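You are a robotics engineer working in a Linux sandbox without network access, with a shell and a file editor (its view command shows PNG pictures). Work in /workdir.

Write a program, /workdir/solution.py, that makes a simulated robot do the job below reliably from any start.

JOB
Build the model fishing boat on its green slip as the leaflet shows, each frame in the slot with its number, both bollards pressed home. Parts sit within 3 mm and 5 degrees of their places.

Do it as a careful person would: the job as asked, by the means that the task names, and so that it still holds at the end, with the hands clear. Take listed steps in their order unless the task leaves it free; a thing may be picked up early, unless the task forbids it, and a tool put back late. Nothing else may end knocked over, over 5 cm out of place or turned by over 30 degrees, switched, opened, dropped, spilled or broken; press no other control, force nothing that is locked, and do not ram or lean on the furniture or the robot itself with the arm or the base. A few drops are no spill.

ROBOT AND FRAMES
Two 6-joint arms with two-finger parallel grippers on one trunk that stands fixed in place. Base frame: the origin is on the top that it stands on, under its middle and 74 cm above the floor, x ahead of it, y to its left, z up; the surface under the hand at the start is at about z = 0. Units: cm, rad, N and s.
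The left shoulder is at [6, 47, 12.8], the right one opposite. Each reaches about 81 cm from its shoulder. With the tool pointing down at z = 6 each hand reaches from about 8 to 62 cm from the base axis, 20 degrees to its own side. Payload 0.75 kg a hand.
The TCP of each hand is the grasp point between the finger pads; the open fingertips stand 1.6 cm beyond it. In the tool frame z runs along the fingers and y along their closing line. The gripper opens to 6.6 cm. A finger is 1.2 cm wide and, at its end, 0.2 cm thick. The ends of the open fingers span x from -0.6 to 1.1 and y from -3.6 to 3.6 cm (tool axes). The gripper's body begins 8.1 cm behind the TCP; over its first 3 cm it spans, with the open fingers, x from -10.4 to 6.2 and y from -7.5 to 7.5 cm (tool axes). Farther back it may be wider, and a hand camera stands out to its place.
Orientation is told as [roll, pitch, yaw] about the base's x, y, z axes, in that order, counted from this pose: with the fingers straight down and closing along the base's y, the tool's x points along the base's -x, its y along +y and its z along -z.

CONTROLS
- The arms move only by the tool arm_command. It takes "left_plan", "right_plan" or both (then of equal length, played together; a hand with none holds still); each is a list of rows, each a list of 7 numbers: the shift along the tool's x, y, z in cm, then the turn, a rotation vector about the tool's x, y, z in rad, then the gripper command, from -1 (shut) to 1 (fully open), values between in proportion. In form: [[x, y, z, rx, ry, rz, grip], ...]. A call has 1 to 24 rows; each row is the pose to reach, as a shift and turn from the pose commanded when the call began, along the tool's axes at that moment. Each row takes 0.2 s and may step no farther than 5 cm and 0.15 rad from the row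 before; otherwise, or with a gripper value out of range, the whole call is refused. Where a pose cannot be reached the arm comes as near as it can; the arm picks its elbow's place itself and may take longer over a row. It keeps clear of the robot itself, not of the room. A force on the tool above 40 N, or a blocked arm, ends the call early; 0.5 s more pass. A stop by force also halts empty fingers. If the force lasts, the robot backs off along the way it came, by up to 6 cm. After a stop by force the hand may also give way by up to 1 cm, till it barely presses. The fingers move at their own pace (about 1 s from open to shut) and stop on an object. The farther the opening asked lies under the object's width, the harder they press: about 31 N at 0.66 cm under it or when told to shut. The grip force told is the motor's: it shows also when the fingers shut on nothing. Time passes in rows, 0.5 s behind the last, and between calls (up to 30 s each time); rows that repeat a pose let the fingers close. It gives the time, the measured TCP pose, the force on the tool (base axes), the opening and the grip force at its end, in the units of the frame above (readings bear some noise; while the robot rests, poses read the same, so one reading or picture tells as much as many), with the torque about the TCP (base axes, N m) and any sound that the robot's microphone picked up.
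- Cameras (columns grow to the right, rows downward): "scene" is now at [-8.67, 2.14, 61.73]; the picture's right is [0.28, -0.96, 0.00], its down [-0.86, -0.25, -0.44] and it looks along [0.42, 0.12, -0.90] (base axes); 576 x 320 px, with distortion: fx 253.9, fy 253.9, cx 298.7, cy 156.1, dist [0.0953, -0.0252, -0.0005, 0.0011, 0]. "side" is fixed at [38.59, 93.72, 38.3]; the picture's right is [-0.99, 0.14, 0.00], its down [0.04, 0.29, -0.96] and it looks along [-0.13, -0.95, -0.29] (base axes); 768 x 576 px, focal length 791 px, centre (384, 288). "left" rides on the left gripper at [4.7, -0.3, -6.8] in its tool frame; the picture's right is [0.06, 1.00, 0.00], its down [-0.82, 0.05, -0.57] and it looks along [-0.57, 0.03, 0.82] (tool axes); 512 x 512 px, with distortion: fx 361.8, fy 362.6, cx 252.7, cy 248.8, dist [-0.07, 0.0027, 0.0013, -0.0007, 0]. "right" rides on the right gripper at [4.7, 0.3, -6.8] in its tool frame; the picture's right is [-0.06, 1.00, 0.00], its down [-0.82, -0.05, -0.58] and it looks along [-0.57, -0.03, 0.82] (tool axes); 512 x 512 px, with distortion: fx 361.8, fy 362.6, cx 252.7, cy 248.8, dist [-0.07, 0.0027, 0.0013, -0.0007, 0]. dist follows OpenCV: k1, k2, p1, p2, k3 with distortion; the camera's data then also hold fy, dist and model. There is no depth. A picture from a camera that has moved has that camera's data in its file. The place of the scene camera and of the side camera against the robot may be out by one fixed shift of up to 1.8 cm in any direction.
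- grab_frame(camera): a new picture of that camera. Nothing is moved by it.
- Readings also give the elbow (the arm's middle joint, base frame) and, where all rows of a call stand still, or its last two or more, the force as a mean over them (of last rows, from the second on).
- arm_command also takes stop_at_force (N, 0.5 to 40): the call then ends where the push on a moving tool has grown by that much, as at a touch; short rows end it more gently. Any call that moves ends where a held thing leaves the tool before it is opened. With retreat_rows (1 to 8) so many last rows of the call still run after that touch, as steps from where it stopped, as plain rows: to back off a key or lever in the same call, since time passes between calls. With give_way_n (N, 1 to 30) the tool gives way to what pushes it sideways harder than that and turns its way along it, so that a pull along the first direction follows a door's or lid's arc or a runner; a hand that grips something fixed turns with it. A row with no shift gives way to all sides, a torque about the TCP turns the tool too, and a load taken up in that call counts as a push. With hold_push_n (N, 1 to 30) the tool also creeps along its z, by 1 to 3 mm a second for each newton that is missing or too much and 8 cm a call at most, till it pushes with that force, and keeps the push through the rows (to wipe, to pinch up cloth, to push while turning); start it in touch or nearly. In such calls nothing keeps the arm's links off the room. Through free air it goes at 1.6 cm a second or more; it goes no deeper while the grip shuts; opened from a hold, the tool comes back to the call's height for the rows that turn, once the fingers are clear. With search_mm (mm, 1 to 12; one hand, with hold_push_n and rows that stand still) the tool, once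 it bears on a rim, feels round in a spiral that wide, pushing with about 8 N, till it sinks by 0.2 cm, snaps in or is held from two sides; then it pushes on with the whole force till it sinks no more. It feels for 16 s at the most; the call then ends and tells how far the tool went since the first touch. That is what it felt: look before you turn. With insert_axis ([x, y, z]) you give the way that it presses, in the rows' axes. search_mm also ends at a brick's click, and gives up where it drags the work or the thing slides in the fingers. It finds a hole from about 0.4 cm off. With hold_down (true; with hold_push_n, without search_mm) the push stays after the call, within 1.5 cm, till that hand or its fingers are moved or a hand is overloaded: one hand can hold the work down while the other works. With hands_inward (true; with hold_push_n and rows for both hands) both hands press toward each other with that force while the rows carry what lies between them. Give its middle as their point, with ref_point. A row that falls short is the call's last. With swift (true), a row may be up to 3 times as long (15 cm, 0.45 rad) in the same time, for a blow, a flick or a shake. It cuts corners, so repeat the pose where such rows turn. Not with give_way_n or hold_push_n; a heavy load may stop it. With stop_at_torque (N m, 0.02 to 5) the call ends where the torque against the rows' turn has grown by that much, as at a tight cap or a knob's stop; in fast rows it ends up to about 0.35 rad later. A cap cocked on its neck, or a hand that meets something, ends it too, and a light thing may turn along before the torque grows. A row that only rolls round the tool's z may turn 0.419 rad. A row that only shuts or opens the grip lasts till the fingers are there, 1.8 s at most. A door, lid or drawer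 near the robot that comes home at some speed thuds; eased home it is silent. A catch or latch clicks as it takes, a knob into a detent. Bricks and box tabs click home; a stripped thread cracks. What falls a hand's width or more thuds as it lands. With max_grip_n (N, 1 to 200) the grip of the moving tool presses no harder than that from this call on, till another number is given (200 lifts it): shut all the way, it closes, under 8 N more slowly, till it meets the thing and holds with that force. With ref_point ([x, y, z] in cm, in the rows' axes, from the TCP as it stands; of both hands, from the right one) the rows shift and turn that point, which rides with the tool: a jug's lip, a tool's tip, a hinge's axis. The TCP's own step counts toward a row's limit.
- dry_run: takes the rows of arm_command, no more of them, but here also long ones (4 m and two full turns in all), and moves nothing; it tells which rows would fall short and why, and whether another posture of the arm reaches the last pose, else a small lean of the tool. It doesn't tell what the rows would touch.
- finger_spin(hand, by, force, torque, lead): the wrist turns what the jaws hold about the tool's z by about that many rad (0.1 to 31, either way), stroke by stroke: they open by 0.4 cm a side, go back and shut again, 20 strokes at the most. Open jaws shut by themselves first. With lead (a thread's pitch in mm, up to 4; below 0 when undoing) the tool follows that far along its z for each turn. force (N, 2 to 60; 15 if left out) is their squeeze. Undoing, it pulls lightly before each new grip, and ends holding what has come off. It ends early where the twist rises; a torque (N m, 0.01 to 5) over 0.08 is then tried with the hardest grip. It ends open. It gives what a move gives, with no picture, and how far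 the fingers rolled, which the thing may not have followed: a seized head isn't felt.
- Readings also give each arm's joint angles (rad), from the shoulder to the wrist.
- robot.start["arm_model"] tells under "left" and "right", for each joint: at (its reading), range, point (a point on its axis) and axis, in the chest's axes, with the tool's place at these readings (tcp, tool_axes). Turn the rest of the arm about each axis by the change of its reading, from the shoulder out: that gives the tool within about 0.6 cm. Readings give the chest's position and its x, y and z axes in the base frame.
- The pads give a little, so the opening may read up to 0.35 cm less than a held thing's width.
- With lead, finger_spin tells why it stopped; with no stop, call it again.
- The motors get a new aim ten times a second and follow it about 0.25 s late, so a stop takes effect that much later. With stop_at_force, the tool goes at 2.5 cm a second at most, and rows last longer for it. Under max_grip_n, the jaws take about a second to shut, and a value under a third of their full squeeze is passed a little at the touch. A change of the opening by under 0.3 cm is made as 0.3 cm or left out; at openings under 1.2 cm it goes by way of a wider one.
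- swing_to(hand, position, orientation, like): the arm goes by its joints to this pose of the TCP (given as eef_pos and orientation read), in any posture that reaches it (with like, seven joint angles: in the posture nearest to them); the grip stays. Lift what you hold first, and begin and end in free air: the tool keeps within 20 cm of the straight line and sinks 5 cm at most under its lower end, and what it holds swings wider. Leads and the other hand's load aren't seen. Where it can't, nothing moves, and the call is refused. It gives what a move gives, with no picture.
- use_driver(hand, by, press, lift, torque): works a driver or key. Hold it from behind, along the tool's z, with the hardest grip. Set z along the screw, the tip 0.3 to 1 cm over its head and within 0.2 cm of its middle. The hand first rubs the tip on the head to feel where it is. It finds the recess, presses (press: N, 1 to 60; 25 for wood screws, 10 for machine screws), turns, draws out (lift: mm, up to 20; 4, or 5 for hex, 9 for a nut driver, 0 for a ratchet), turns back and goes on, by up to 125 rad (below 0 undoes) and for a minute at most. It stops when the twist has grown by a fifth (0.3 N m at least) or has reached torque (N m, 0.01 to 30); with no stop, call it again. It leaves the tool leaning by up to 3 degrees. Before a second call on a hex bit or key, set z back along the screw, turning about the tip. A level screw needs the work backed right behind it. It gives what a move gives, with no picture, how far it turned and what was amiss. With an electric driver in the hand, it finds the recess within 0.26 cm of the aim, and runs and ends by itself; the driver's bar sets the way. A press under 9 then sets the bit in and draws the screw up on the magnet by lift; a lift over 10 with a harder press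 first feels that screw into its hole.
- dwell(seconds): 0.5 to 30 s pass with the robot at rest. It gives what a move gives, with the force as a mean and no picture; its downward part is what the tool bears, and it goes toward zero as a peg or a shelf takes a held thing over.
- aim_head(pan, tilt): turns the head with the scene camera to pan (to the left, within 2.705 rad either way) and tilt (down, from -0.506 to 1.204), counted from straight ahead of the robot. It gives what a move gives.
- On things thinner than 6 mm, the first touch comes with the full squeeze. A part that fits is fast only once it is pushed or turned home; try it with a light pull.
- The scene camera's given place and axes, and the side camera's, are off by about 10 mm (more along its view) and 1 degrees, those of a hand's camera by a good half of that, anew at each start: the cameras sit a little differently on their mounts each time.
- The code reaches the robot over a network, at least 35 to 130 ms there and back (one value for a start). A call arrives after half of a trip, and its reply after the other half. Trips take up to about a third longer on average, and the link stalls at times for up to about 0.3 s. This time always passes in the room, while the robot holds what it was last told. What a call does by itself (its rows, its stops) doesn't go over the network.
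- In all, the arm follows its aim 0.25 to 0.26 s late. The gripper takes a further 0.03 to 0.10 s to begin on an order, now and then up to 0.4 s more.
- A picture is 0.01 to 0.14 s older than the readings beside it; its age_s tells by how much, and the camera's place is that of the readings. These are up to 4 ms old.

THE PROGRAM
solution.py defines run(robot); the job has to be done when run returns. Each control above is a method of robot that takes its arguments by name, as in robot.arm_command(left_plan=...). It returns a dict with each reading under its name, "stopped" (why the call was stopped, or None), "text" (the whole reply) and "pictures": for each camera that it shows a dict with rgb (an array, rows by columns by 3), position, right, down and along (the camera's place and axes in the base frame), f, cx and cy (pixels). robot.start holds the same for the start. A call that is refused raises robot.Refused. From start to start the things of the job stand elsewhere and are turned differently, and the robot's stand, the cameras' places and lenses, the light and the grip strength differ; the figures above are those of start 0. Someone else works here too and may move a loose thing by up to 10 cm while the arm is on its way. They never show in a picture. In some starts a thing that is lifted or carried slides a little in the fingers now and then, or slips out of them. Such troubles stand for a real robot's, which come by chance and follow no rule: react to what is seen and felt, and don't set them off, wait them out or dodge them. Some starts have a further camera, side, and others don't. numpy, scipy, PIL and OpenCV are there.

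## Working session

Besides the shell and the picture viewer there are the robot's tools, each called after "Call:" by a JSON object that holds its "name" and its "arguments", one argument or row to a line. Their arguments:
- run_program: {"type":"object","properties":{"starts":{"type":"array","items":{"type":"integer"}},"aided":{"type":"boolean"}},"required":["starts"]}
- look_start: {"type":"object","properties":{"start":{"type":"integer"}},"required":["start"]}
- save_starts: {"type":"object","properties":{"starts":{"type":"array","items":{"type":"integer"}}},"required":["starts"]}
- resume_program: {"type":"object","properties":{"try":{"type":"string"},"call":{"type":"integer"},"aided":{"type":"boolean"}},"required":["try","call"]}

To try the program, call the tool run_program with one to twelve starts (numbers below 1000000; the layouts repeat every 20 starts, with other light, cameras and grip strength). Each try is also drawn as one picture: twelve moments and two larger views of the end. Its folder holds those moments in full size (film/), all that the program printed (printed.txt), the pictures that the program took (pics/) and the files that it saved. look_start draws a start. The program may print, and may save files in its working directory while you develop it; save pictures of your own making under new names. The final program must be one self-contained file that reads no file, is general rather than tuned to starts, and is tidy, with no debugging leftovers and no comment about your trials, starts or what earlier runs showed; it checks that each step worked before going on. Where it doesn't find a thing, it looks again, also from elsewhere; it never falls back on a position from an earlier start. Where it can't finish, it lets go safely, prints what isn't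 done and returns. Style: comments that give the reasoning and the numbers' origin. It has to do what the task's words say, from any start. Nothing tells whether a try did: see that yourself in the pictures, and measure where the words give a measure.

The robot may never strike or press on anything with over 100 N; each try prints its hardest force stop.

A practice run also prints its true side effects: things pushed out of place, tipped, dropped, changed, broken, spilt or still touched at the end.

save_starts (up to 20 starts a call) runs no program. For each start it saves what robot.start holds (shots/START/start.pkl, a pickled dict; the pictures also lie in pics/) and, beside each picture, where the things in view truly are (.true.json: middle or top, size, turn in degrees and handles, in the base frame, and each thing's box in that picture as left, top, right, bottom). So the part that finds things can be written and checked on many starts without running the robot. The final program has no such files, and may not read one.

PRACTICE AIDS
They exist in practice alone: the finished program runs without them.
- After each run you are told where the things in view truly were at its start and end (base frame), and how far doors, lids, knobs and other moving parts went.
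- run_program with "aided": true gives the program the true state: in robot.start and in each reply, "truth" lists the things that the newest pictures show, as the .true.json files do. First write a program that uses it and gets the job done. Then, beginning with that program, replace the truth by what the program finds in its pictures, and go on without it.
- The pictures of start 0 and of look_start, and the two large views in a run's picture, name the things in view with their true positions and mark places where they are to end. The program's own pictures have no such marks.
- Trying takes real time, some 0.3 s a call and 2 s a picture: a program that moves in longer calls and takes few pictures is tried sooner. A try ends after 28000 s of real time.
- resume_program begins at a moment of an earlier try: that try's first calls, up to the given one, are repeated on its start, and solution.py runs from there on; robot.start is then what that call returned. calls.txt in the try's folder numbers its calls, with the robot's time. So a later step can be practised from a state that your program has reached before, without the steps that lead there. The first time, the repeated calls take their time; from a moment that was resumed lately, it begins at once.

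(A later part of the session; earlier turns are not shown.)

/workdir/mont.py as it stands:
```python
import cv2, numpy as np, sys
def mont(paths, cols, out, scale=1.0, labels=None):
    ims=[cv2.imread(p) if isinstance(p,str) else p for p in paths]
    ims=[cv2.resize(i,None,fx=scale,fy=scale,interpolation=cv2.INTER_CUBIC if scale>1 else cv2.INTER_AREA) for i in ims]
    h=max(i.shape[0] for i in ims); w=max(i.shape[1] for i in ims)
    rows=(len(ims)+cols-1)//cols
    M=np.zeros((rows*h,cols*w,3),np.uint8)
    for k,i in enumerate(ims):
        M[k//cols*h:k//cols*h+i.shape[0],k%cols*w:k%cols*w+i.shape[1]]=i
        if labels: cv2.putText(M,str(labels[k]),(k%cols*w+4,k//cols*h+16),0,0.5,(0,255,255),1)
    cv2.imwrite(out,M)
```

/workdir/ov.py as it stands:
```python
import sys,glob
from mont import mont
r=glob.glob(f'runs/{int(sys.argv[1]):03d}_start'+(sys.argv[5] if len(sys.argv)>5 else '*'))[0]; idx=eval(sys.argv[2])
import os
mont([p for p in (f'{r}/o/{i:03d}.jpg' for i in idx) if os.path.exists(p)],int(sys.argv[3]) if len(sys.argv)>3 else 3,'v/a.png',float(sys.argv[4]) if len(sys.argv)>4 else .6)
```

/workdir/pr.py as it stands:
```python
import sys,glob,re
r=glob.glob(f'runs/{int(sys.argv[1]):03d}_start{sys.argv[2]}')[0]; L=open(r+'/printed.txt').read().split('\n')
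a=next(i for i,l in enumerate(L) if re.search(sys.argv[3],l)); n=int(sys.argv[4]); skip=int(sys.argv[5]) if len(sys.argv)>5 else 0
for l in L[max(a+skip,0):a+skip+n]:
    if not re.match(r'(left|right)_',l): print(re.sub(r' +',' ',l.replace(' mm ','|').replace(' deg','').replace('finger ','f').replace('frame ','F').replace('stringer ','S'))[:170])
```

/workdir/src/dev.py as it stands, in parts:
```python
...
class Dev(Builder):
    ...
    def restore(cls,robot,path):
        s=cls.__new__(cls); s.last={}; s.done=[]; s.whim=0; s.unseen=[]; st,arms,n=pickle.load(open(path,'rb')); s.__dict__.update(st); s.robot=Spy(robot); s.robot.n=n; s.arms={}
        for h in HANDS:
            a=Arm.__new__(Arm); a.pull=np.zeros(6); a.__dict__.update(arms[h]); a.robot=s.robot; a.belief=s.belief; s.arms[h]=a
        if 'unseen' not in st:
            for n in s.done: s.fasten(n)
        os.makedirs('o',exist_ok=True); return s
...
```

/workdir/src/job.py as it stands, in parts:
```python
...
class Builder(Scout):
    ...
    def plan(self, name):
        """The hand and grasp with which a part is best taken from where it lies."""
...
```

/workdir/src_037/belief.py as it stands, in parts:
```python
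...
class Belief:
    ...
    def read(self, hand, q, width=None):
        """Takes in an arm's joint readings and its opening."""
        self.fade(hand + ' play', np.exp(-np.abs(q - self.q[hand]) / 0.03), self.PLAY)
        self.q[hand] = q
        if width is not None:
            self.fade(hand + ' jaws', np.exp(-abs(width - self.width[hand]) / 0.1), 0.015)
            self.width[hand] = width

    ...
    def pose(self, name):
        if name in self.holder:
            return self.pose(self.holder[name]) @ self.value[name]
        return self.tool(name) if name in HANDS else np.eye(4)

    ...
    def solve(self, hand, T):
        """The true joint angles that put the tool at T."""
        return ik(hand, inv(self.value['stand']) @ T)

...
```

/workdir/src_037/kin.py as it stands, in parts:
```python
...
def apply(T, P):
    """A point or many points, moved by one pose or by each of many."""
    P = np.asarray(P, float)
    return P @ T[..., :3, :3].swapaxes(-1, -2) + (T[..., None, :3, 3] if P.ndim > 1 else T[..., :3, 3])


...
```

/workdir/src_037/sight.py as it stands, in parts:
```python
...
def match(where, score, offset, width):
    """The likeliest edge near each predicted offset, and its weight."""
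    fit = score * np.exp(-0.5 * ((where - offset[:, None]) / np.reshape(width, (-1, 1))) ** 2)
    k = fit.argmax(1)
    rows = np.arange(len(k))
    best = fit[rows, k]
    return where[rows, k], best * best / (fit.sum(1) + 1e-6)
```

```bash
cd /workdir && cat > q1.py <<'E'
import re,glob,ast,numpy as np
for f in sorted(glob.glob('runs/03[78]_start*/printed.txt')):
    name=None; prev=''
    L=open(f).read().split('\n')
    last=None
    for i,l in enumerate(L):
        m=re.match(r'plan (.*?) (left|right)',l)
        if m: name=m.group(1)
        s=l.strip()
        if s.startswith('sink') or s.startswith('feel'): last=s
        if s.startswith('off'):
            d=np.array(ast.literal_eval(s[4:s.index(']]')+2]))
            a=np.linalg.norm(d[:,:2],axis=1).max()
            if last and a>2.0: print(f[5:17],i,name,last,d.tolist())
            last=None
E
python q1.py
```

```text
037_start102 252 frame 4 sink 0.64 [[-3.0, 0.6, 45.7], [-3.0, 0.5, 45.9]]
037_start102 355 stringer 1 sink 0.77 [[-0.2, 2.0, 3.6], [-0.9, 2.0, 1.6]]
037_start102 385 stringer 2 feel None [[0.4, 1.4, -0.5], [2.6, 1.4, -2.9]]
037_start102 388 stringer 2 sink 0.13 [[0.4, 1.0, -0.5], [3.1, 1.1, -3.3]]
037_start112 286 frame 5 feel stopped in row 2 (left hand): it sank and bears again, or is held from two sides; the commanded pose is now the measured one [[-0.5, 2.4, 25.7], [-0.5, 2.5, 25.9]]
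037_start112 359 stringer 1 sink 0.48 [[-0.9, 1.0, -1.1], [-2.4, 1.1, -4.7]]
037_start112 389 stringer 2 sink 0.33 [[-0.3, -0.9, 1.0], [2.5, -0.8, -4.3]]
037_start112 439 deck sink 0.61 [[1.0, 1.5, 13.9], [1.6, 1.5, 13.8]]
037_start112 447 deck sink 0.62 [[-0.8, 1.8, 13.7], [-1.2, 1.8, 9.1]]
037_start113 287 frame 6 sink 0.42 [[-0.1, 2.0, 46.5], [-0.1, 1.8, 46.6]]
037_start113 325 stringer 1 feel stopped in row 2 (left hand): it sank and bears again, or is held from two sides; the commanded pose is now the measured one [[0.4, 0.5, -1.1], [-2.1, 0.6, -2.6]]
037_start113 328 stringer 1 sink 0.12 [[0.4, 0.4, -0.9], [-2.4, 0.4, -3.6]]
037_start113 512 roof sink 0.75 [[0.3, 1.9, 7.6], [0.3, 2.0, 6.7]]
037_start113 515 roof feel None [[-0.4, 3.3, 7.3], [0.2, 3.2, 1.0]]
037_start113 662 tall mast sink 0.68 [[0.4, 2.1, 13.4], [0.4, 2.1, 13.4]]
037_start113 670 tall mast sink 1.38 [[0.7, 1.9, 13.7], [0.7, 1.9, 13.7]]
037_start113 674 tall mast sink 2.07 [[-0.2, 3.3, 13.6], [-0.2, 3.3, 13.6]]
037_start115 612 bollard 2 sink 0.33 [[-2.0, -0.1, 1.8], [-2.0, -0.1, 1.8]]
037_start115 696 short mast sink 0.55 [[-0.2, 2.1, 14.2], [-0.2, 2.1, 14.2]]
037_start115 700 short mast feel None [[-1.1, 2.6, 9.7], [-1.1, 2.6, 9.7]]
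038_start121 103 keel sink 0.77 [[2.5, 1.5, 15.5], [1.1, 1.5, 15.4]]
038_start121 137 frame 1 sink 0.55 [[-0.0, 2.7, 48.3], [-0.0, 2.6, 48.3]]
038_start121 379 stringer 2 sink 0.44 [[0.3, 3.6, 3.2], [-2.4, 3.7, -3.0]]
038_start121 382 stringer 2 sink 0.31 [[0.4, 4.0, 2.4], [-2.6, 4.2, -4.6]]
038_start121 706 tall mast sink 0.76 [[-2.1, -0.5, 13.3], [-2.1, -0.5, 13.3]]
038_start122 146 frame 1 sink 0.46 [[0.2, 2.7, 26.4], [0.2, 2.7, 26.4]]
038_start122 354 stringer 1 sink 0.68 [[0.4, 1.7, 0.9], [-2.8, 1.7, -3.8]]
038_start122 479 deck sink 0.68 [[0.3, 2.2, 14.5], [-0.0, 2.2, 14.2]]
038_start122 643 bollard 1 feel None [[-7.3, 0.0, -1.0], [-7.3, 0.0, -1.0]]
038_start122 647 bollard 1 sink -0.0 [[-7.9, 0.2, -1.5], [-7.9, 0.2, -1.5]]
038_start125 684 short mast sink 0.83 [[-0.6, 3.2, 13.8], [-0.6, 3.2, 13.8]]
038_start125 688 short mast feel None [[-0.3, 4.3, 1.1], [-0.3, 4.3, 1.1]]
038_start126 305 frame 5 sink 0.56 [[-0.2, 2.5, 48.0], [-0.2, 2.5, 48.0]]
038_start128 211 frame 3 sink 0.56 [[-0.4, -2.0, 47.4], [-0.4, -2.1, 47.3]]
038_start128 374 stringer 2 sink 0.66 [[1.6, -1.6, 3.9], [0.1, -1.6, 6.8]]
038_start128 523 roof sink 0.62 [[1.0, 1.7, 1.4], [1.1, 1.7, 1.7]]
038_start128 606 bollard 2 feel stopped in row 2 (left hand): it sank and bears again, or is held from two sides; the commanded pose is now the measured one [[-6.3, 0.9, 1.9], [-6.3, 0.9, 1.9]]
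038_start128 610 bollard 2 sink 0.29 [[-7.7, 1.4, 3.1], [-7.7, 1.4, 3.1]]
038_start129 259 frame 4 sink 0.72 [[-0.1, 1.9, 46.6], [-0.1, 2.0, 46.7]]
038_start129 513 funnel sink 0.74 [[0.4, -2.2, 8.6], [0.4, -2.2, 8.6]]
038_start129 542 roof sink 0.4 [[0.4, 2.1, 6.2], [0.5, 2.1, 4.4]]
038_start129 545 roof feel stopped in row 2 (right hand): it sank and bears again, or is held from two sides; the commanded pose is now the measured one [[-0.8, -2.0, -0.8], [-0.7, -2.1, -1.0]]
038_start130 118 keel sink 0.59 [[2.0, 1.1, 15.7], [0.7, 1.1, 15.8]]
038_start130 240 frame 3 sink 0.3 [[2.1, -0.6, 44.5], [2.1, -0.6, 44.0]]
038_start130 727 short mast sink 0.69 [[0.7, -1.9, 13.8], [0.7, -1.9, 13.8]]
038_start130 731 short mast feel None [[0.3, -2.6, 13.7], [0.3, -2.6, 13.7]]
038_start132 152 frame 1 sink 0.52 [[0.9, 2.0, 26.7], [0.9, 1.7, 26.5]]
038_start132 392 stringer 2 sink 0.12 [[0.1, 1.6, 9.6], [-1.4, 2.0, -2.5]]
038_start132 398 stringer 2 sink -0.13 [[1.3, -0.0, 1.6], [-2.0, 0.3, -9.0]]
038_start135 264 frame 5 sink 0.72 [[0.5, 1.8, 47.6], [0.5, 2.0, 47.4]]
038_start135 273 frame 5 feel None [[5.5, -0.2, 26.1], [5.5, 0.2, 26.1]]
038_start135 482 hatch sink 0.71 [[0.2, -2.3, 7.0], [0.4, -2.5, 7.5]]
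038_start135 721 tall mast sink 0.36 [[0.4, -2.3, 6.0], [0.4, -2.3, 6.0]]
038_start135 751 short mast sink 1.26 [[-0.3, 2.4, 0.3], [-0.3, 2.4, 0.3]]
038_start138 358 stringer 1 sink 0.44 [[-0.3, 2.2, -0.3], [-2.0, 2.2, -3.6]]
038_start138 382 stringer 1 sink 0.56 [[-0.6, -2.3, -5.2], [-0.8, -2.2, -0.2]]
038_start138 535 funnel feel stopped in row 2 (right hand): it sank and bears again, or is held from two sides; the commanded pose is now the measured one [[-2.8, 0.1, 0.4], [-2.8, 0.1, 0.4]]
038_start138 538 funnel sink 0.34 [[-2.9, 0.1, 0.4], [-2.9, 0.1, 0.4]]
038_start139 232 frame 4 sink 0.68 [[-0.4, -2.2, 50.7], [-0.4, -2.2, 50.7]]
038_start139 774 short mast sink 0.95 [[-2.2, 0.9, 10.5], [-2.2, 0.9, 10.5]]
```

```bash
cd /workdir && head -c 1500 runs/038_start132/calls.txt; echo; ls runs/038_start132 | head -40; cat src/dev.py; cat full.py
```

```text
1 1.9 s swing_to
2 3.5 s swing_to
3 4.8 s aim_head
4 4.9 s grab_frame
5 11.5 s arm_command
6 11.7 s grab_frame
7 16.5 s arm_command
8 16.6 s grab_frame
9 21.7 s arm_command
10 21.9 s grab_frame
11 25.6 s arm_command
12 25.8 s grab_frame
13 30.2 s arm_command
14 35.5 s arm_command
15 35.6 s grab_frame
16 41.5 s arm_command
17 41.6 s grab_frame
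18 48.1 s arm_command
19 48.2 s grab_frame
20 52.4 s arm_command
21 52.5 s grab_frame
22 63.8 s arm_command
23 64.0 s grab_frame
24 69.2 s arm_command
25 69.3 s grab_frame
26 75.5 s arm_command
27 75.7 s grab_frame
28 81.7 s arm_command
29 81.8 s grab_frame
30 87.1 s arm_command
31 87.2 s grab_frame
32 94.2 s arm_command
33 95.4 s arm_command
34 95.6 s grab_frame
35 98.9 s arm_command
36 99.0 s grab_frame
37 105.9 s arm_command
38 106.0 s grab_frame
39 111.3 s arm_command
40 111.5 s grab_frame
41 115.8 s arm_command
42 115.9 s grab_frame
43 122.2 s arm_command
44 122.3 s grab_frame
45 126.9 s arm_command
46 127.0 s grab_frame
47 130.8 s arm_command
48 130.9 s grab_frame
49 132.8 s arm_command
50 138.2 s arm_command
51 138.3 s grab_frame
52 141.2 s arm_command
53 141.3 s grab_frame
54 143.7 s arm_command
55 145.4 s arm_command
56 146.5 s arm_command
57 148.7 s arm_command
58 148.8 s grab_frame
59 153.7 s arm_command
60 153.9 s grab_frame
61 156.9 s arm_command
62 162.7 s arm_command
63 162.8 s grab_frame
64 166.8 s arm_command
65 168.0 s arm_command
66 169.3 s arm_command
67 170.5 s arm_command
68 171.7 s arm_command
69 172.9 s arm_comman
calls.txt
ck_bollard1.pkl
ck_bollard2.pkl
ck_deck.pkl
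ck_found.pkl
ck_frame1.pkl
ck_frame2.pkl
ck_frame3.pkl
ck_frame4.pkl
ck_frame5.pkl
ck_frame6.pkl
ck_funnel.pkl
ck_hatch.pkl
ck_keel.pkl
ck_roof.pkl
ck_shortmast.pkl
ck_stringer1.pkl
ck_stringer2.pkl
ck_tallmast.pkl
ck_trouble1.pkl
ck_trouble2.pkl
ck_trouble3.pkl
ck_trouble4.pkl
ck_wheelhouse.pkl
film
film.png
o
pics
printed.txt
solution.py
import os
os.environ['OMP_NUM_THREADS']='1'; os.environ['OPENBLAS_NUM_THREADS']='1'
import sys,pickle,time
sys.path.insert(0,'/workdir/src'); sys.path.insert(0,'/workdir')
from job import *
from dv import overlay
import arm as _arm
def _setstate(b,st):
    b.__dict__.update(st); b.holder={k:v or 'board' for k,v in b.holder.items()}
    if 'fast' not in st and 'keel' in b.holder:
        b.fast=set(); b.fasten('slip','board',np.eye(4),.005,.0005); b.jog(.2)
Belief.__setstate__=_setstate
class Spy:
    """counts calls, so that a run can be resumed"""
    def __init__(s,robot): s._r=robot; s.n=0; s.start=robot.start; s.Refused=robot.Refused
    def __getattr__(s,k):
        f=getattr(s._r,k)
        def g(**kw):
            s.n+=1; return f(**kw)
        return g
class Dev(Builder):
    def __init__(s,robot):
        super().__init__(Spy(robot)); s.k=0; s.tag=''; os.makedirs('o',exist_ok=True)
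    def shoot(s,hand):
        b=s.belief; reply=s.robot.grab_frame(camera=hand); before=b.copy(); data=reply['pictures'][hand]; s.lens[hand]=Picture(data)
        sup=b.see(s.lens[hand],hand)
        S=b.view(s.lens[hand],hand).sample(4); fo,w=match(*edge_profiles(s.lens[hand],S,4),np.zeros(len(S['P'])),1.); im=overlay(s.lens[hand],S,fo,w/(1+fo**2)); cv2.putText(im,f'{s.k} {hand} {s.tag}',(8,28),0,.9,(0,255,255),2); cv2.imwrite(f'o/{s.k:03d}.jpg',im)
        if hasattr(before,'seen'): del before.seen
        pickle.dump((dict(data),hand,before),open(f'o/{s.k:03d}.pkl','wb'))
        A=pose([0,0,10]); d=difference(before.camera(hand)@A,b.camera(hand)@A)
        print(f'  [{s.k} {hand[0]} {s.tag}] jump %.1f'%(np.linalg.norm(d[:3])*10),' '.join('%s:%.2f/%d'%(n,x,c) for n,(x,c) in sup.items() if (x<.55 and c>15 and n not in b.fast) or b.holder.get(n) in HANDS or n=='boat'))
        s.k+=1; return sup
    def survey(s):
        super().survey(); print('BEGUN %.0f'%time.process_time(),s.belief.value['stand'][:2,3].round(1)); s.save('found')
    def persist(s,name):
        s.tag=name; ok=super().persist(name); print('DONE' if ok else 'FAILED',name,np.round(s.misfit(name),2) if name in s.belief.holder else '','cpu %.0f'%time.process_time(),flush=True); s.save(name.replace(' ','')); s.tag=''; return ok
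    def recover(s,name):
        s.nrec=getattr(s,'nrec',0)+1; print('RECOVER',name); s.save('trouble%d'%s.nrec); return super().recover(name)
    def save(s,name):
        r=s.robot
        st={k:v for k,v in s.__dict__.items() if k not in('robot','arms')}
        pickle.dump((st,{h:{k:v for k,v in a.__dict__.items() if k not in('robot','belief')} for h,a in s.arms.items()},r.n),open(f'ck_{name}.pkl','wb')); print('CHECKPOINT',name,'call',r.n,flush=True)
    @classmethod
    def restore(cls,robot,path):
        s=cls.__new__(cls); s.last={}; s.done=[]; s.whim=0; s.unseen=[]; st,arms,n=pickle.load(open(path,'rb')); s.__dict__.update(st); s.robot=Spy(robot); s.robot.n=n; s.arms={}
        for h in HANDS:
            a=Arm.__new__(Arm); a.pull=np.zeros(6); a.__dict__.update(arms[h]); a.robot=s.robot; a.belief=s.belief; s.arms[h]=a
        if 'unseen' not in st:
            for n in s.done: s.fasten(n)
        os.makedirs('o',exist_ok=True); return s
def show(s,name,views):
    """holds a part up to the other camera; views are (point, direction of sight, distance) in the part's frame"""
    b=s.belief; h=b.holder[name]; e=other(h); s.arms[e].jaws(WIDEST); tag=s.tag; s.tag='show '+name
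    for P,v,d in views:
        for up in (EZ,-EZ,EX,EY,-EX,-EY):
            if abs(unit(v)@up)>.9: continue
            C=pose(np.array(P)-unit(v)*d,axes(v,up)); G=C@inv(b.value[e+' mount'])
            if not np.isfinite(crowding(inv(b.value[name]),b.width[h],np.array([G]),[5.4],.8)[0]): continue
            try:
                if not s.offer(h,name,G): continue
                s.travel(e,b.solve(e,b.pose(name)@G)); s.look(e); print('SHOWN',name,s.k-1); break
            except Trouble as x: print('show',x)
    s.tag=tag
VIEWS=dict(frame=[((0,0,2.4),EY,14),((0,0,1.5),(0,-1,.8),13)],stringer=[((0,8,0),(1,0,.1),12),((0,-8,0),(.5,.5,1),12)],deck=[((0,-9,0),(.2,0,1),20),((0,12,0),(1,0,.3),14)],
 wheelhouse=[((0,0,0),(.3,.2,1),13),((0,0,1),(0,1,.05),14)],hatch=[((0,0,0),(.5,.3,1),12),((0,0,.5),(0,1,0),13),((0,0,.5),(1,0,0),13)],roof=[((0,0,0),(.5,.3,1),13),((0,0,.5),(0,1,0),14)],
 funnel=[((0,0,0),(.3,.2,1),11),((0,0,1),(1,0,0),11)],bollard=[((0,0,.6),(1,0,0),10.5),((0,0,.6),(0,1,0),10.5)],mast=[((0,0,1),(1,0,0),11),((0,0,1),(0,1,0),11)])
_push=Arm.push
def push(a,point,force):
    _push(a,point,force)
    if a.reply[a.hand+'_contact_force'][2]>26:
        r=a.robot.grab_frame(camera=other(a.hand))['pictures'][other(a.hand)]; cv2.imwrite('o/press%d.jpg'%a.robot.n,r['rgb'][...,::-1])
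        t=a.belief.copy(); t.loosen('keel',(.05,.1,.1),(.04,.02,.005),t.pose('keel')@pose((0,np.sign(point[1])*10.5,0))); sup=t.fit(Picture(r),other(a.hand))
        print('      pitch',fmt(difference(a.belief.pose('keel'),t.pose('keel'))),np.round(sup.get('boat',0),2),a.robot.n)
Arm.push=push
class Show(Dev):
    def best_seat(s,hand,name):
        if name not in s.__dict__.setdefault('shown',[]): s.shown.append(name); show(s,name,VIEWS[kind(name)])
        return super().best_seat(hand,name)
import sys; sys.path.insert(0,'/workdir/src')
from dev import *
def run(robot):
  try:
    s=Dev(robot)
    try: s.build()
    except s.mishaps as e: print('GIVE UP',e)
    s.stand_down(); print('NOT DONE',[n for n in JOINTS if n not in s.done])
  except Exception:
    import traceback; traceback.print_exc(file=sys.stdout)
  finally: print(' '*3200)
```

```bash
cd /workdir && cat > q2.py <<'E'
import re,glob,ast,numpy as np
for f in sorted(glob.glob('runs/03[78]_start*/printed.txt')):
    name=None
    L=open(f).read().split('\n')
    last=None;before=None
    for i,l in enumerate(L):
        m=re.match(r'plan (.*?) (left|right)',l)
        if m: name=m.group(1)
        s=l.strip()
        if s.startswith('feel'): last=s
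        if s.startswith('off'):
            d=np.array(ast.literal_eval(s[4:s.index(']]')+2]))
            if last: print(f[5:17],i,name,last[:12],before[0].tolist(),'->',d[0].tolist())
            last=None; before=d
E
python q2.py | sort -k3,3 -s; grep -n "bollard\|PAD" src/kit.py
```

```text
037_start102 547 bollard 1 feel stopped [-0.2, 0.5, 6.5] -> [0.5, 0.3, 1.8]
038_start121 591 bollard 1 feel stopped [0.3, -1.7, 6.6] -> [-0.5, -0.6, 0.7]
038_start122 643 bollard 1 feel None [-0.7, -0.4, 6.2] -> [-7.3, 0.0, -1.0]
038_start128 606 bollard 2 feel stopped [1.0, -0.7, 6.9] -> [-6.3, 0.9, 1.9]
037_start112 196 frame 2 feel stopped [0.5, 0.1, 24.1] -> [0.4, -0.7, 0.1]
037_start112 286 frame 5 feel stopped [-0.8, 1.0, 51.2] -> [-0.5, 2.4, 25.7]
037_start112 328 frame 6 feel stopped [0.3, 0.0, 24.1] -> [-0.0, 1.1, 0.1]
037_start113 200 frame 3 feel stopped [-0.8, 0.5, 51.2] -> [-0.1, 0.4, 0.8]
037_start115 140 frame 1 feel None [-0.5, -1.1, 52.2] -> [-0.5, -0.6, 0.4]
037_start115 167 frame 2 feel stopped [-0.0, 0.5, 51.7] -> [-0.1, 0.4, 0.3]
037_start115 203 frame 3 feel stopped [0.9, 0.2, 25.6] -> [0.2, -0.0, 0.2]
037_start115 304 frame 6 feel stopped [0.1, -0.7, 24.6] -> [-0.3, 0.4, -0.3]
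038_start122 149 frame 1 feel stopped [0.2, 2.7, 26.4] -> [-1.3, -0.7, 4.3]
038_start122 261 frame 4 feel stopped [0.3, 0.2, 51.2] -> [0.5, 0.4, 7.1]
038_start123 189 frame 2 feel stopped [0.2, -0.1, 24.2] -> [0.1, -0.8, 9.5]
038_start123 271 frame 4 feel stopped [-0.6, -0.3, 23.6] -> [-0.2, -0.7, -0.6]
038_start125 198 frame 2 feel None [-0.1, -0.8, 26.2] -> [-0.7, -0.4, -0.4]
038_start126 251 frame 3 feel None [1.7, 0.0, 51.0] -> [0.5, -0.4, -0.4]
038_start126 346 frame 6 feel stopped [0.3, -1.9, 26.1] -> [-0.4, -0.3, -0.5]
038_start129 235 frame 3 feel stopped [-0.2, 0.5, 24.2] -> [0.2, -0.1, -0.2]
038_start132 155 frame 1 feel None [0.9, 2.0, 26.7] -> [0.1, 1.0, 26.3]
038_start132 209 frame 2 feel stopped [0.3, 0.6, 24.7] -> [0.1, -0.2, 0.6]
038_start135 273 frame 5 feel None [1.9, -0.0, 26.1] -> [5.5, -0.2, 26.1]
038_start135 290 frame 5 feel None [0.3, 0.2, 23.2] -> [0.3, 0.0, 23.6]
038_start135 354 frame 6 feel stopped [0.4, 0.4, 24.0] -> [-0.8, 0.7, 0.1]
038_start128 487 funnel feel None [0.2, -0.3, 12.4] -> [-1.9, -0.4, -0.1]
038_start138 535 funnel feel stopped [-1.4, 0.8, 12.6] -> [-2.8, 0.1, 0.4]
038_start135 485 hatch feel stopped [0.2, -2.3, 7.0] -> [-0.2, -0.8, 0.4]
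038_start139 501 hatch feel None [0.4, -0.6, 8.1] -> [0.6, -0.1, 1.3]
038_start121 106 keel feel stopped [2.5, 1.5, 15.5] -> [-0.4, -0.2, 0.8]
038_start125 119 keel feel stopped [-1.5, 1.1, 16.4] -> [0.3, -0.0, 1.9]
038_start128 112 keel feel stopped [0.3, -0.7, 15.6] -> [-1.7, -0.2, 0.8]
038_start129 113 keel feel None [-0.1, -0.5, 13.9] -> [-0.2, 0.1, -0.7]
038_start130 121 keel feel stopped [2.0, 1.1, 15.7] -> [0.3, -0.3, 1.9]
037_start113 515 roof feel None [0.3, 1.9, 7.6] -> [-0.4, 3.3, 7.3]
038_start129 545 roof feel stopped [0.4, 2.1, 6.2] -> [-0.8, -2.0, -0.8]
037_start113 728 short mast feel stopped [-0.5, -1.5, 13.5] -> [-0.3, 0.2, -0.5]
037_start115 700 short mast feel None [-0.2, 2.1, 14.2] -> [-1.1, 2.6, 9.7]
038_start125 688 short mast feel None [-0.6, 3.2, 13.8] -> [-0.3, 4.3, 1.1]
038_start130 731 short mast feel None [0.7, -1.9, 13.8] -> [0.3, -2.6, 13.7]
038_start130 744 short mast feel None [0.3, 1.7, 13.1] -> [0.5, -1.2, 0.0]
037_start102 385 stringer 2 feel None [-0.5, 0.8, 7.3] -> [0.4, 1.4, -0.5]
037_start113 325 stringer 1 feel stopped [1.3, -0.0, 7.3] -> [0.4, 0.5, -1.1]
038_start132 395 stringer 2 feel None [0.1, 1.6, 9.6] -> [1.5, 0.1, 1.0]
037_start112 773 tall mast feel None [1.4, -1.2, 13.8] -> [-0.1, 0.2, -0.6]
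037_start113 666 tall mast feel None [0.4, 2.1, 13.4] -> [0.7, 1.6, 10.8]
038_start121 710 tall mast feel stopped [-2.1, -0.5, 13.3] -> [-0.7, 0.2, -1.3]
14:PAD_Y, SOCKET_Y = (-13.0, 14.0), {'tall mast': -9.2, 'short mast': 10.8}
16:HOLDER_Y = {'tall mast': -22.5, 'short mast': -27.5, 'bollard 1': -32.5, 'bollard 2': -37.5}
85:    for y in PAD_Y:
153:        meshes[f'bollard {n}'] = Mesh().turned(0, 0, [(0.19, 0), (0.285, 0.18), (0.285, 0.69), (0.53, 0.69), (0.53, 1.8),
```

```bash
cd /workdir && python pr.py 038 128 "plan bollard 2" 30 | cut -c1-200; python ov.py 038 "[278,279,280,283,284,286,288,290]" 4 0.75 122
```

```text
plan bollard 2 left 3.38 put 1.68 [-0.2 0.1 2.2] [-0.97 0.26 0. ] [ 0. 0. -1.]
 [248 l bollard 2] jump 1.9 boat:0.49/537
 [249 l bollard 2] jump 0.6 boat:0.45/499
at grasp [-0.1 -0.7 -0.9]|[ 0.4 0.5 -0.1]
width 1.25 24.0
 [250 l bollard 2] jump 0.9 bollard 2:0.92/60 boat:0.49/311
in hand [ 0. 0.2 -0.2]|[ 0.2 0.6 -1.1]
 [251 l bollard 2] jump 1.5 bollard 2:0.78/45 boat:0.87/201
 [252 r bollard 2] jump 0.8 bollard 2:0.87/23 boat:0.67/431
 sway 0.68
 [253 r bollard 2] jump 0.6 bollard 2:1.00/24 left f-:0.39/23 boat:0.67/368
 sway 0.61
 [254 r bollard 2] jump 0.8 bollard 2:1.00/27 left f-:0.45/20 boat:0.62/350
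 sway 0.59
 [255 l bollard 2] jump 1.5 bollard 2:0.79/38 boat:0.65/604
 [256 r bollard 2] jump 1.3 bollard 2:0.79/24 boat:0.63/323
 off [[1.7, 0.4, -1.7], [1.7, 0.4, -1.7]] [-3.0, -0.3, 2.6] grip [ 0.1 -0.1 0.1]|[-0.6 -1.1 0. ]
 [257 l bollard 2] jump 0.6 bollard 2:0.78/36 boat:0.64/597
 [258 r bollard 2] jump 0.8 bollard 2:0.75/24 boat:0.68/325
 off [[0.7, 0.3, -0.8], [0.7, 0.3, -0.8]] [-2.9, 0.2, 2.4] grip [ 0.2 -0.2 0.2]|[-0.7 -1.1 0.1]
 [259 l bollard 2] jump 0.2 bollard 2:0.82/39 boat:0.63/591
 [260 r bollard 2] jump 1.0 bollard 2:0.68/25 boat:0.63/325
 off [[0.2, -0.3, -0.2], [0.2, -0.3, -0.2]] [-1.8, -0.6, 3.7] grip [ 0.1 -0.2 0.2]|[-0.8 -1.2 0.1]
 sink 0.67
 [261 l bollard 2] jump 0.3 bollard 2:0.78/37 right f+:0.48/25 boat:0.65/613
 [262 r bollard 2] jump 0.3 bollard 2:0.67/24 boat:0.47/324
 off [[1.0, -0.7, 6.9], [1.0, -0.7, 6.9]] [-2.6, 1.9, 8.9] grip [ 0.1 -0.2 0.3]|[-1.1 -1.2 0. ]
 feel stopped in row 2 (left hand): it sank and bears again, or is held from two sides; the commanded pose is now the measured one
 [263 l bollard 2] jump 0.1 bollard 2:1.00/6 boat:0.54/658
 [264 r bollard 2] jump 0.2 bollard 2:0.24/13 boat:0.62/303
```

```bash
cd /workdir && python pr.py 038 123 "DONE bollard 1" 30 | cut -c1-200; python pr.py 038 125 "DONE bollard 1" 40 | cut -c1-200
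```

```text
DONE bollard 1 [0. 0.] cpu 271
CHECKPOINT bollard1 call 785

bollard 2: neither hand can get at it
RECOVER bollard 2
CHECKPOINT trouble2 call 785
 [252 r bollard 2] jump 0.8 boat:0.72/1201
 [253 r bollard 2] jump 0.7 boat:0.73/421

bollard 2: neither hand can get at it
RECOVER bollard 2
CHECKPOINT trouble3 call 796
 [254 r bollard 2] jump 0.6 boat:0.76/995
 [255 r bollard 2] jump 0.3 boat:0.74/506
plan bollard 2 right 6.06 put 3.4 [ 0. -0. 1.5] [-0.68 0.18 -0.71] [ 0.68 -0.18 -0.71]
 [256 r bollard 2] jump 1.1 boat:0.47/153
 [257 r bollard 2] jump 0.9 boat:0.53/137
at grasp [-1.4 0.7 -1.8]|[-0.5 -0.4 1. ]
width 1.24 22.9
 [258 r bollard 2] jump 0.9 bollard 2:0.52/27 boat:0.40/251
in hand [-0.8 0.4 -0.9]|[ 3.3 -0.8 -2.4]
 [259 r bollard 2] jump 0.6 bollard 2:0.66/47 right f+:0.47/145 boat:0.71/363
 [260 l bollard 2] jump 2.3 bollard 2:0.79/29 boat:0.81/617
 sway 0.68
 [261 l bollard 2] jump 1.3 bollard 2:0.68/28 boat:0.74/644
 sway 0.59
 [262 l bollard 2] jump 0.4 bollard 2:0.80/20 boat:0.76/720
 sway 0.58
 [263 r bollard 2] jump 0.8 bollard 2:0.74/50 right f+:0.52/146 boat:0.76/564
 [264 l bollard 2] jump 0.2 bollard 2:0.93/14 boat:0.75/594
DONE bollard 1 [0. 0.] cpu 259
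CHECKPOINT bollard1 call 785
plan bollard 2 right 3.33 put 1.57 [ 0.1 -0. 1.6] [-0.5 0. -0.87] [-0.87 0. 0.5 ]
 [245 r bollard 2] jump 0.7 bollard 2:0.32/35 boat:0.57/792

bollard 2: it is not where it was
RECOVER bollard 2
CHECKPOINT trouble1 call 790
 [246 l bollard 2] jump 1.4 boat:0.74/1162
 [247 r bollard 2] jump 1.1 boat:0.58/481
plan bollard 2 right 4.16 put 1.86 [ 0.1 -0. 1.6] [-0.5 0. -0.87] [-0.87 0. 0.5 ]
 [248 r bollard 2] jump 0.7 boat:0.61/814
 [249 r bollard 2] jump 0.3 boat:0.59/808
at grasp [ 0.5 0.4 -0.3]|[-0.2 0.1 0.1]
width 1.25 22.5
 [250 r bollard 2] jump 0.4 bollard 2:1.00/27 boat:0.58/505
in hand [0.4 0. 0.9]|[-0.2 -0.5 0.4]
 [251 r bollard 2] jump 1.5 bollard 2:1.00/30 boat:0.81/305
 [252 l bollard 2] jump 0.2 bollard 2:0.94/32 boat:0.85/645
 sway 1.74
 [253 l bollard 2] jump 1.1 bollard 2:1.00/26 boat:0.70/636
 sway 0.86
 [254 l bollard 2] jump 0.3 bollard 2:0.74/34 boat:0.74/697
 sway 0.88
 [255 r bollard 2] jump 0.8 bollard 2:0.71/28 boat:0.76/362
 [256 l bollard 2] jump 0.3 bollard 2:0.92/38 right f+:0.51/81 right f-:0.37/89 boat:0.81/665
 off [[0.0, 0.2, 0.8], [0.0, 0.2, 0.8]] [2.4, 5.3, 0.2] grip [ 0.5 -0.4 -2.1]|[-1.9 2. 0.1]
 sink 0.81
 [257 r bollard 2] jump 0.4 bollard 2:0.69/29 boat:0.72/413
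 [258 l bollard 2] jump 0.1 bollard 2:0.77/30 right f+:0.41/82 right f-:0.41/95 boat:0.80/638
 off [[0.5, -0.2, 2.9], [0.5, -0.2, 2.9]] [-2.6, -6.6, -0.3] grip [ 0.5 -0.4 -2.1]|[-1.9 2.1 -0.2]
 sink 0.39
 [259 r bollard 2] jump 0.2 bollard 2:0.61/28 boat:0.74/419
 [260 l bollard 2] jump 0.0 bollard 2:0.61/31 right f+:0.43/84 right f-:0.42/98 boat:0.80/620
 off [[0.4, -0.6, 1.2], [0.4, -0.6, 1.2]] [-4.2, -10.8, 0.1] grip [ 0.5 -0.4 -2.2]|[-1.9 2.3 -0.3]
 [261 l bollard 2] jump 0.1 boat:0.85/709
 [262 r bollard 2] jump 0.5 boat:0.78/437
seated bollard 2 [ 0.4 -0.6 1.2]|[-1.3 -1.3 -0.2] [0.015 0.019 0.018 0.019 0.016 0.043]
 [263 l bollard 2] jump 0.2 left f+:0.49/170 left f-:0.53/142 boat:0.75/618
 [264 r bollard 2] jump 0.6 left f-:0.36/77 boat:0.71/999
```

View /workdir/v/a.png

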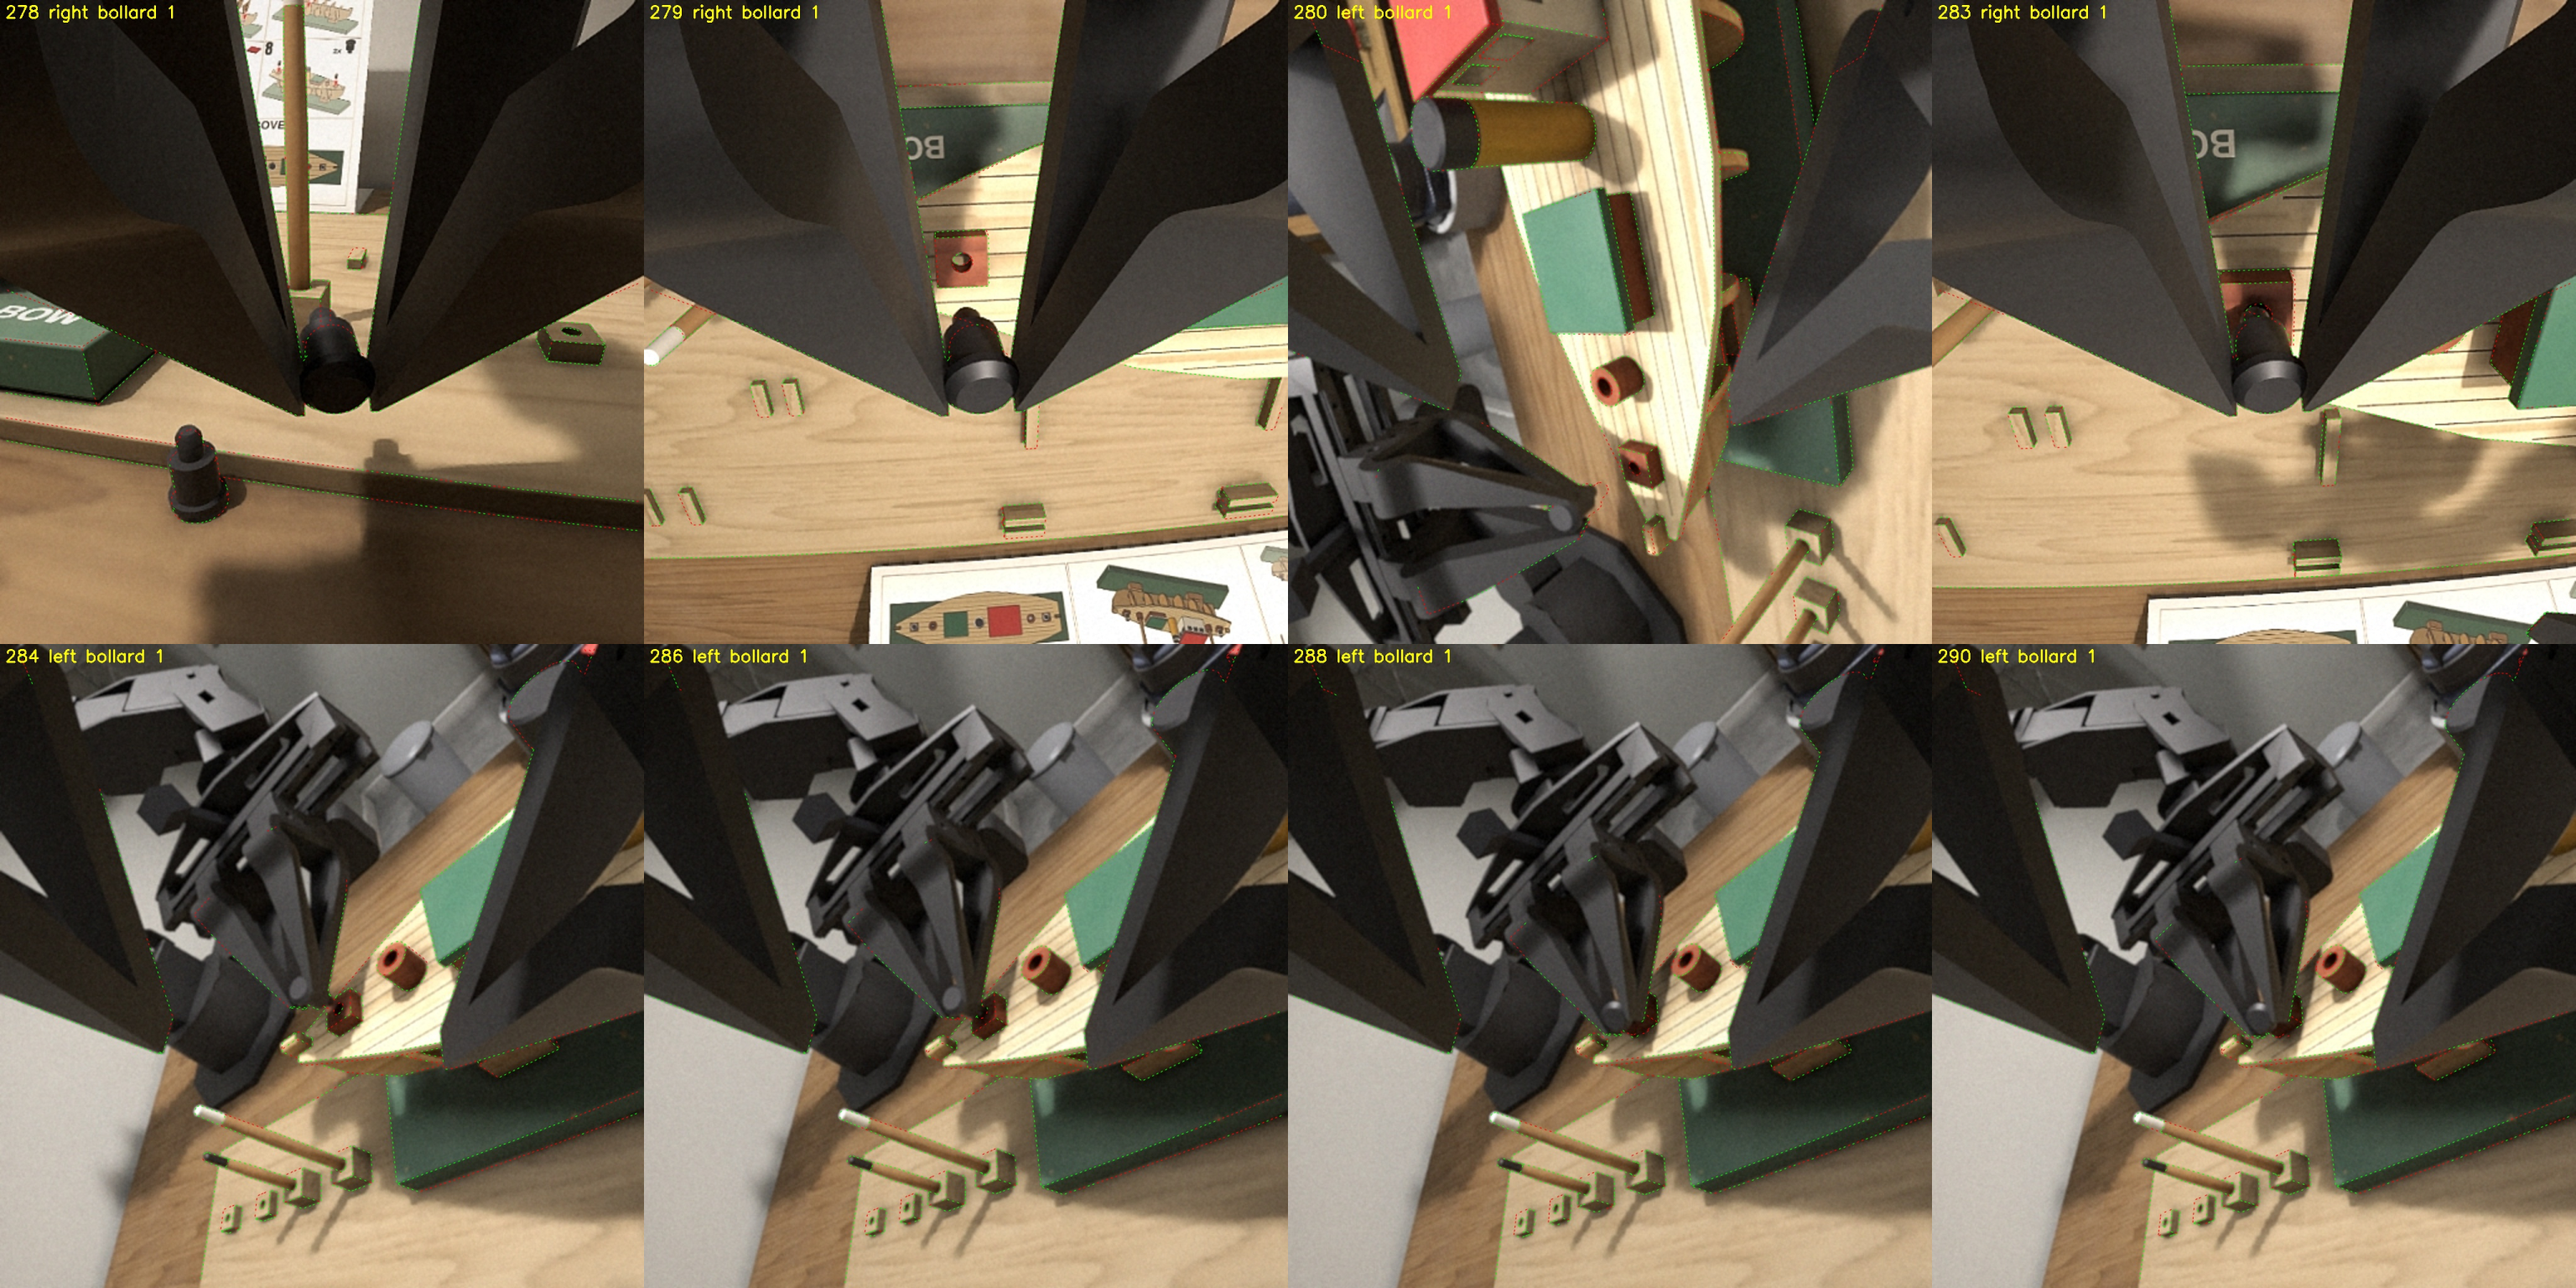

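```bash
cd /workdir && cat t13.py; cat > q3.py <<'E'
import sys; sys.path.insert(0,'/workdir/src')
from dev import *
class R:
    start=None; Refused=Exception
for ck in ['038_start123/ck_trouble2','038_start123/ck_trouble3','038_start132/ck_trouble1','038_start125/ck_trouble1']:
    s=Dev.restore(R(),f'runs/{ck}.pkl'); b=s.belief
    print(ck,b.pose('bollard 2').round(2)[:3,2:].T.tolist(),'shoulder',apply(b.value['stand'],SHOULDER['right']).round(1))
    for hi in (3.0,2.75,2.7):
        HIGHEST[2]=hi
        try: 
            h,G,w=s.plan('bollard 2'); print(hi,b.solve(h,b.pose('bollard 2')@G).round(2))
        except Trouble as e: print(hi,e)
E
python q3.py; python ov.py 038 "[253,255,256,257]" 4 0.75 123
```

```text
from mock import *
m=Mock(2); s=Dev.restore(m,'runs/037_start102/ck_bollard1.pkl'); os.chdir('/tmp/m')
s.check=lambda n:None
def stop(*a): print('PUT',a[:2]); raise SystemExit
s.put=stop
t=time.time()
try: s.fit('bollard 2')
finally: print(time.time()-t)
038_start123/ck_trouble2 [[-0.61, 0.78, 0.15], [-5.95, -14.19, 0.4]] shoulder [-17.5 -36.9  12.9]
3.0 neither hand can get at it
2.75 neither hand can get at it
2.7 neither hand can get at it
038_start123/ck_trouble3 [[-0.61, 0.78, 0.15], [-6.01, -14.16, 0.42]] shoulder [-17.5 -36.9  12.9]
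3.0 neither hand can get at it
2.75 neither hand can get at it
2.7 neither hand can get at it
038_start132/ck_trouble1 [[-0.98, 0.18, 0.11], [0.23, -35.4, 1.37]] shoulder [-21.9 -42.2  12.9]
plan bollard 2 right 3.1 put 1.07 [-0.3  0.   1.7] [-0.87  0.   -0.5 ] [ 0.5  -0.   -0.87]
3.0 [ 0.6  -0.41  2.8  -0.57  0.49 -1.87]
plan bollard 2 right 10.17 put inf [-0.4  0.   1.9] [-1.  0. -0.] [-0.  0.  1.]
2.75 [ 0.24 -0.13  2.47  0.11  0.89  0.36]
plan bollard 2 right 10.19 put inf [-0.4  0.   1.9] [-1.  0. -0.] [-0.  0.  1.]
2.7 [ 0.24 -0.13  2.47  0.11  0.89  0.36]
038_start125/ck_trouble1 [[-0.9, -0.41, 0.12], [-6.45, -12.18, 0.47]] shoulder [-17.7 -47.1  12.8]
plan bollard 2 right 3.57 put 1.73 [ 0.1 -0.   1.6] [-0.5   0.   -0.87] [-0.87  0.    0.5 ]
3.0 [ 1.79  0.26  2.39 -1.41  0.91  2.52]
plan bollard 2 right 3.76 put 1.81 [ 0.1 -0.   1.6] [-0.5   0.   -0.87] [-0.87  0.    0.5 ]
2.75 [ 1.79  0.26  2.39 -1.41  0.91  2.52]
plan bollard 2 right 4.07 put 2.07 [ 0.1 -0.   1.6] [-0.5   0.   -0.87] [-0.87  0.    0.5 ]
2.7 [ 1.79  0.26  2.39 -1.41  0.91  2.52]
```

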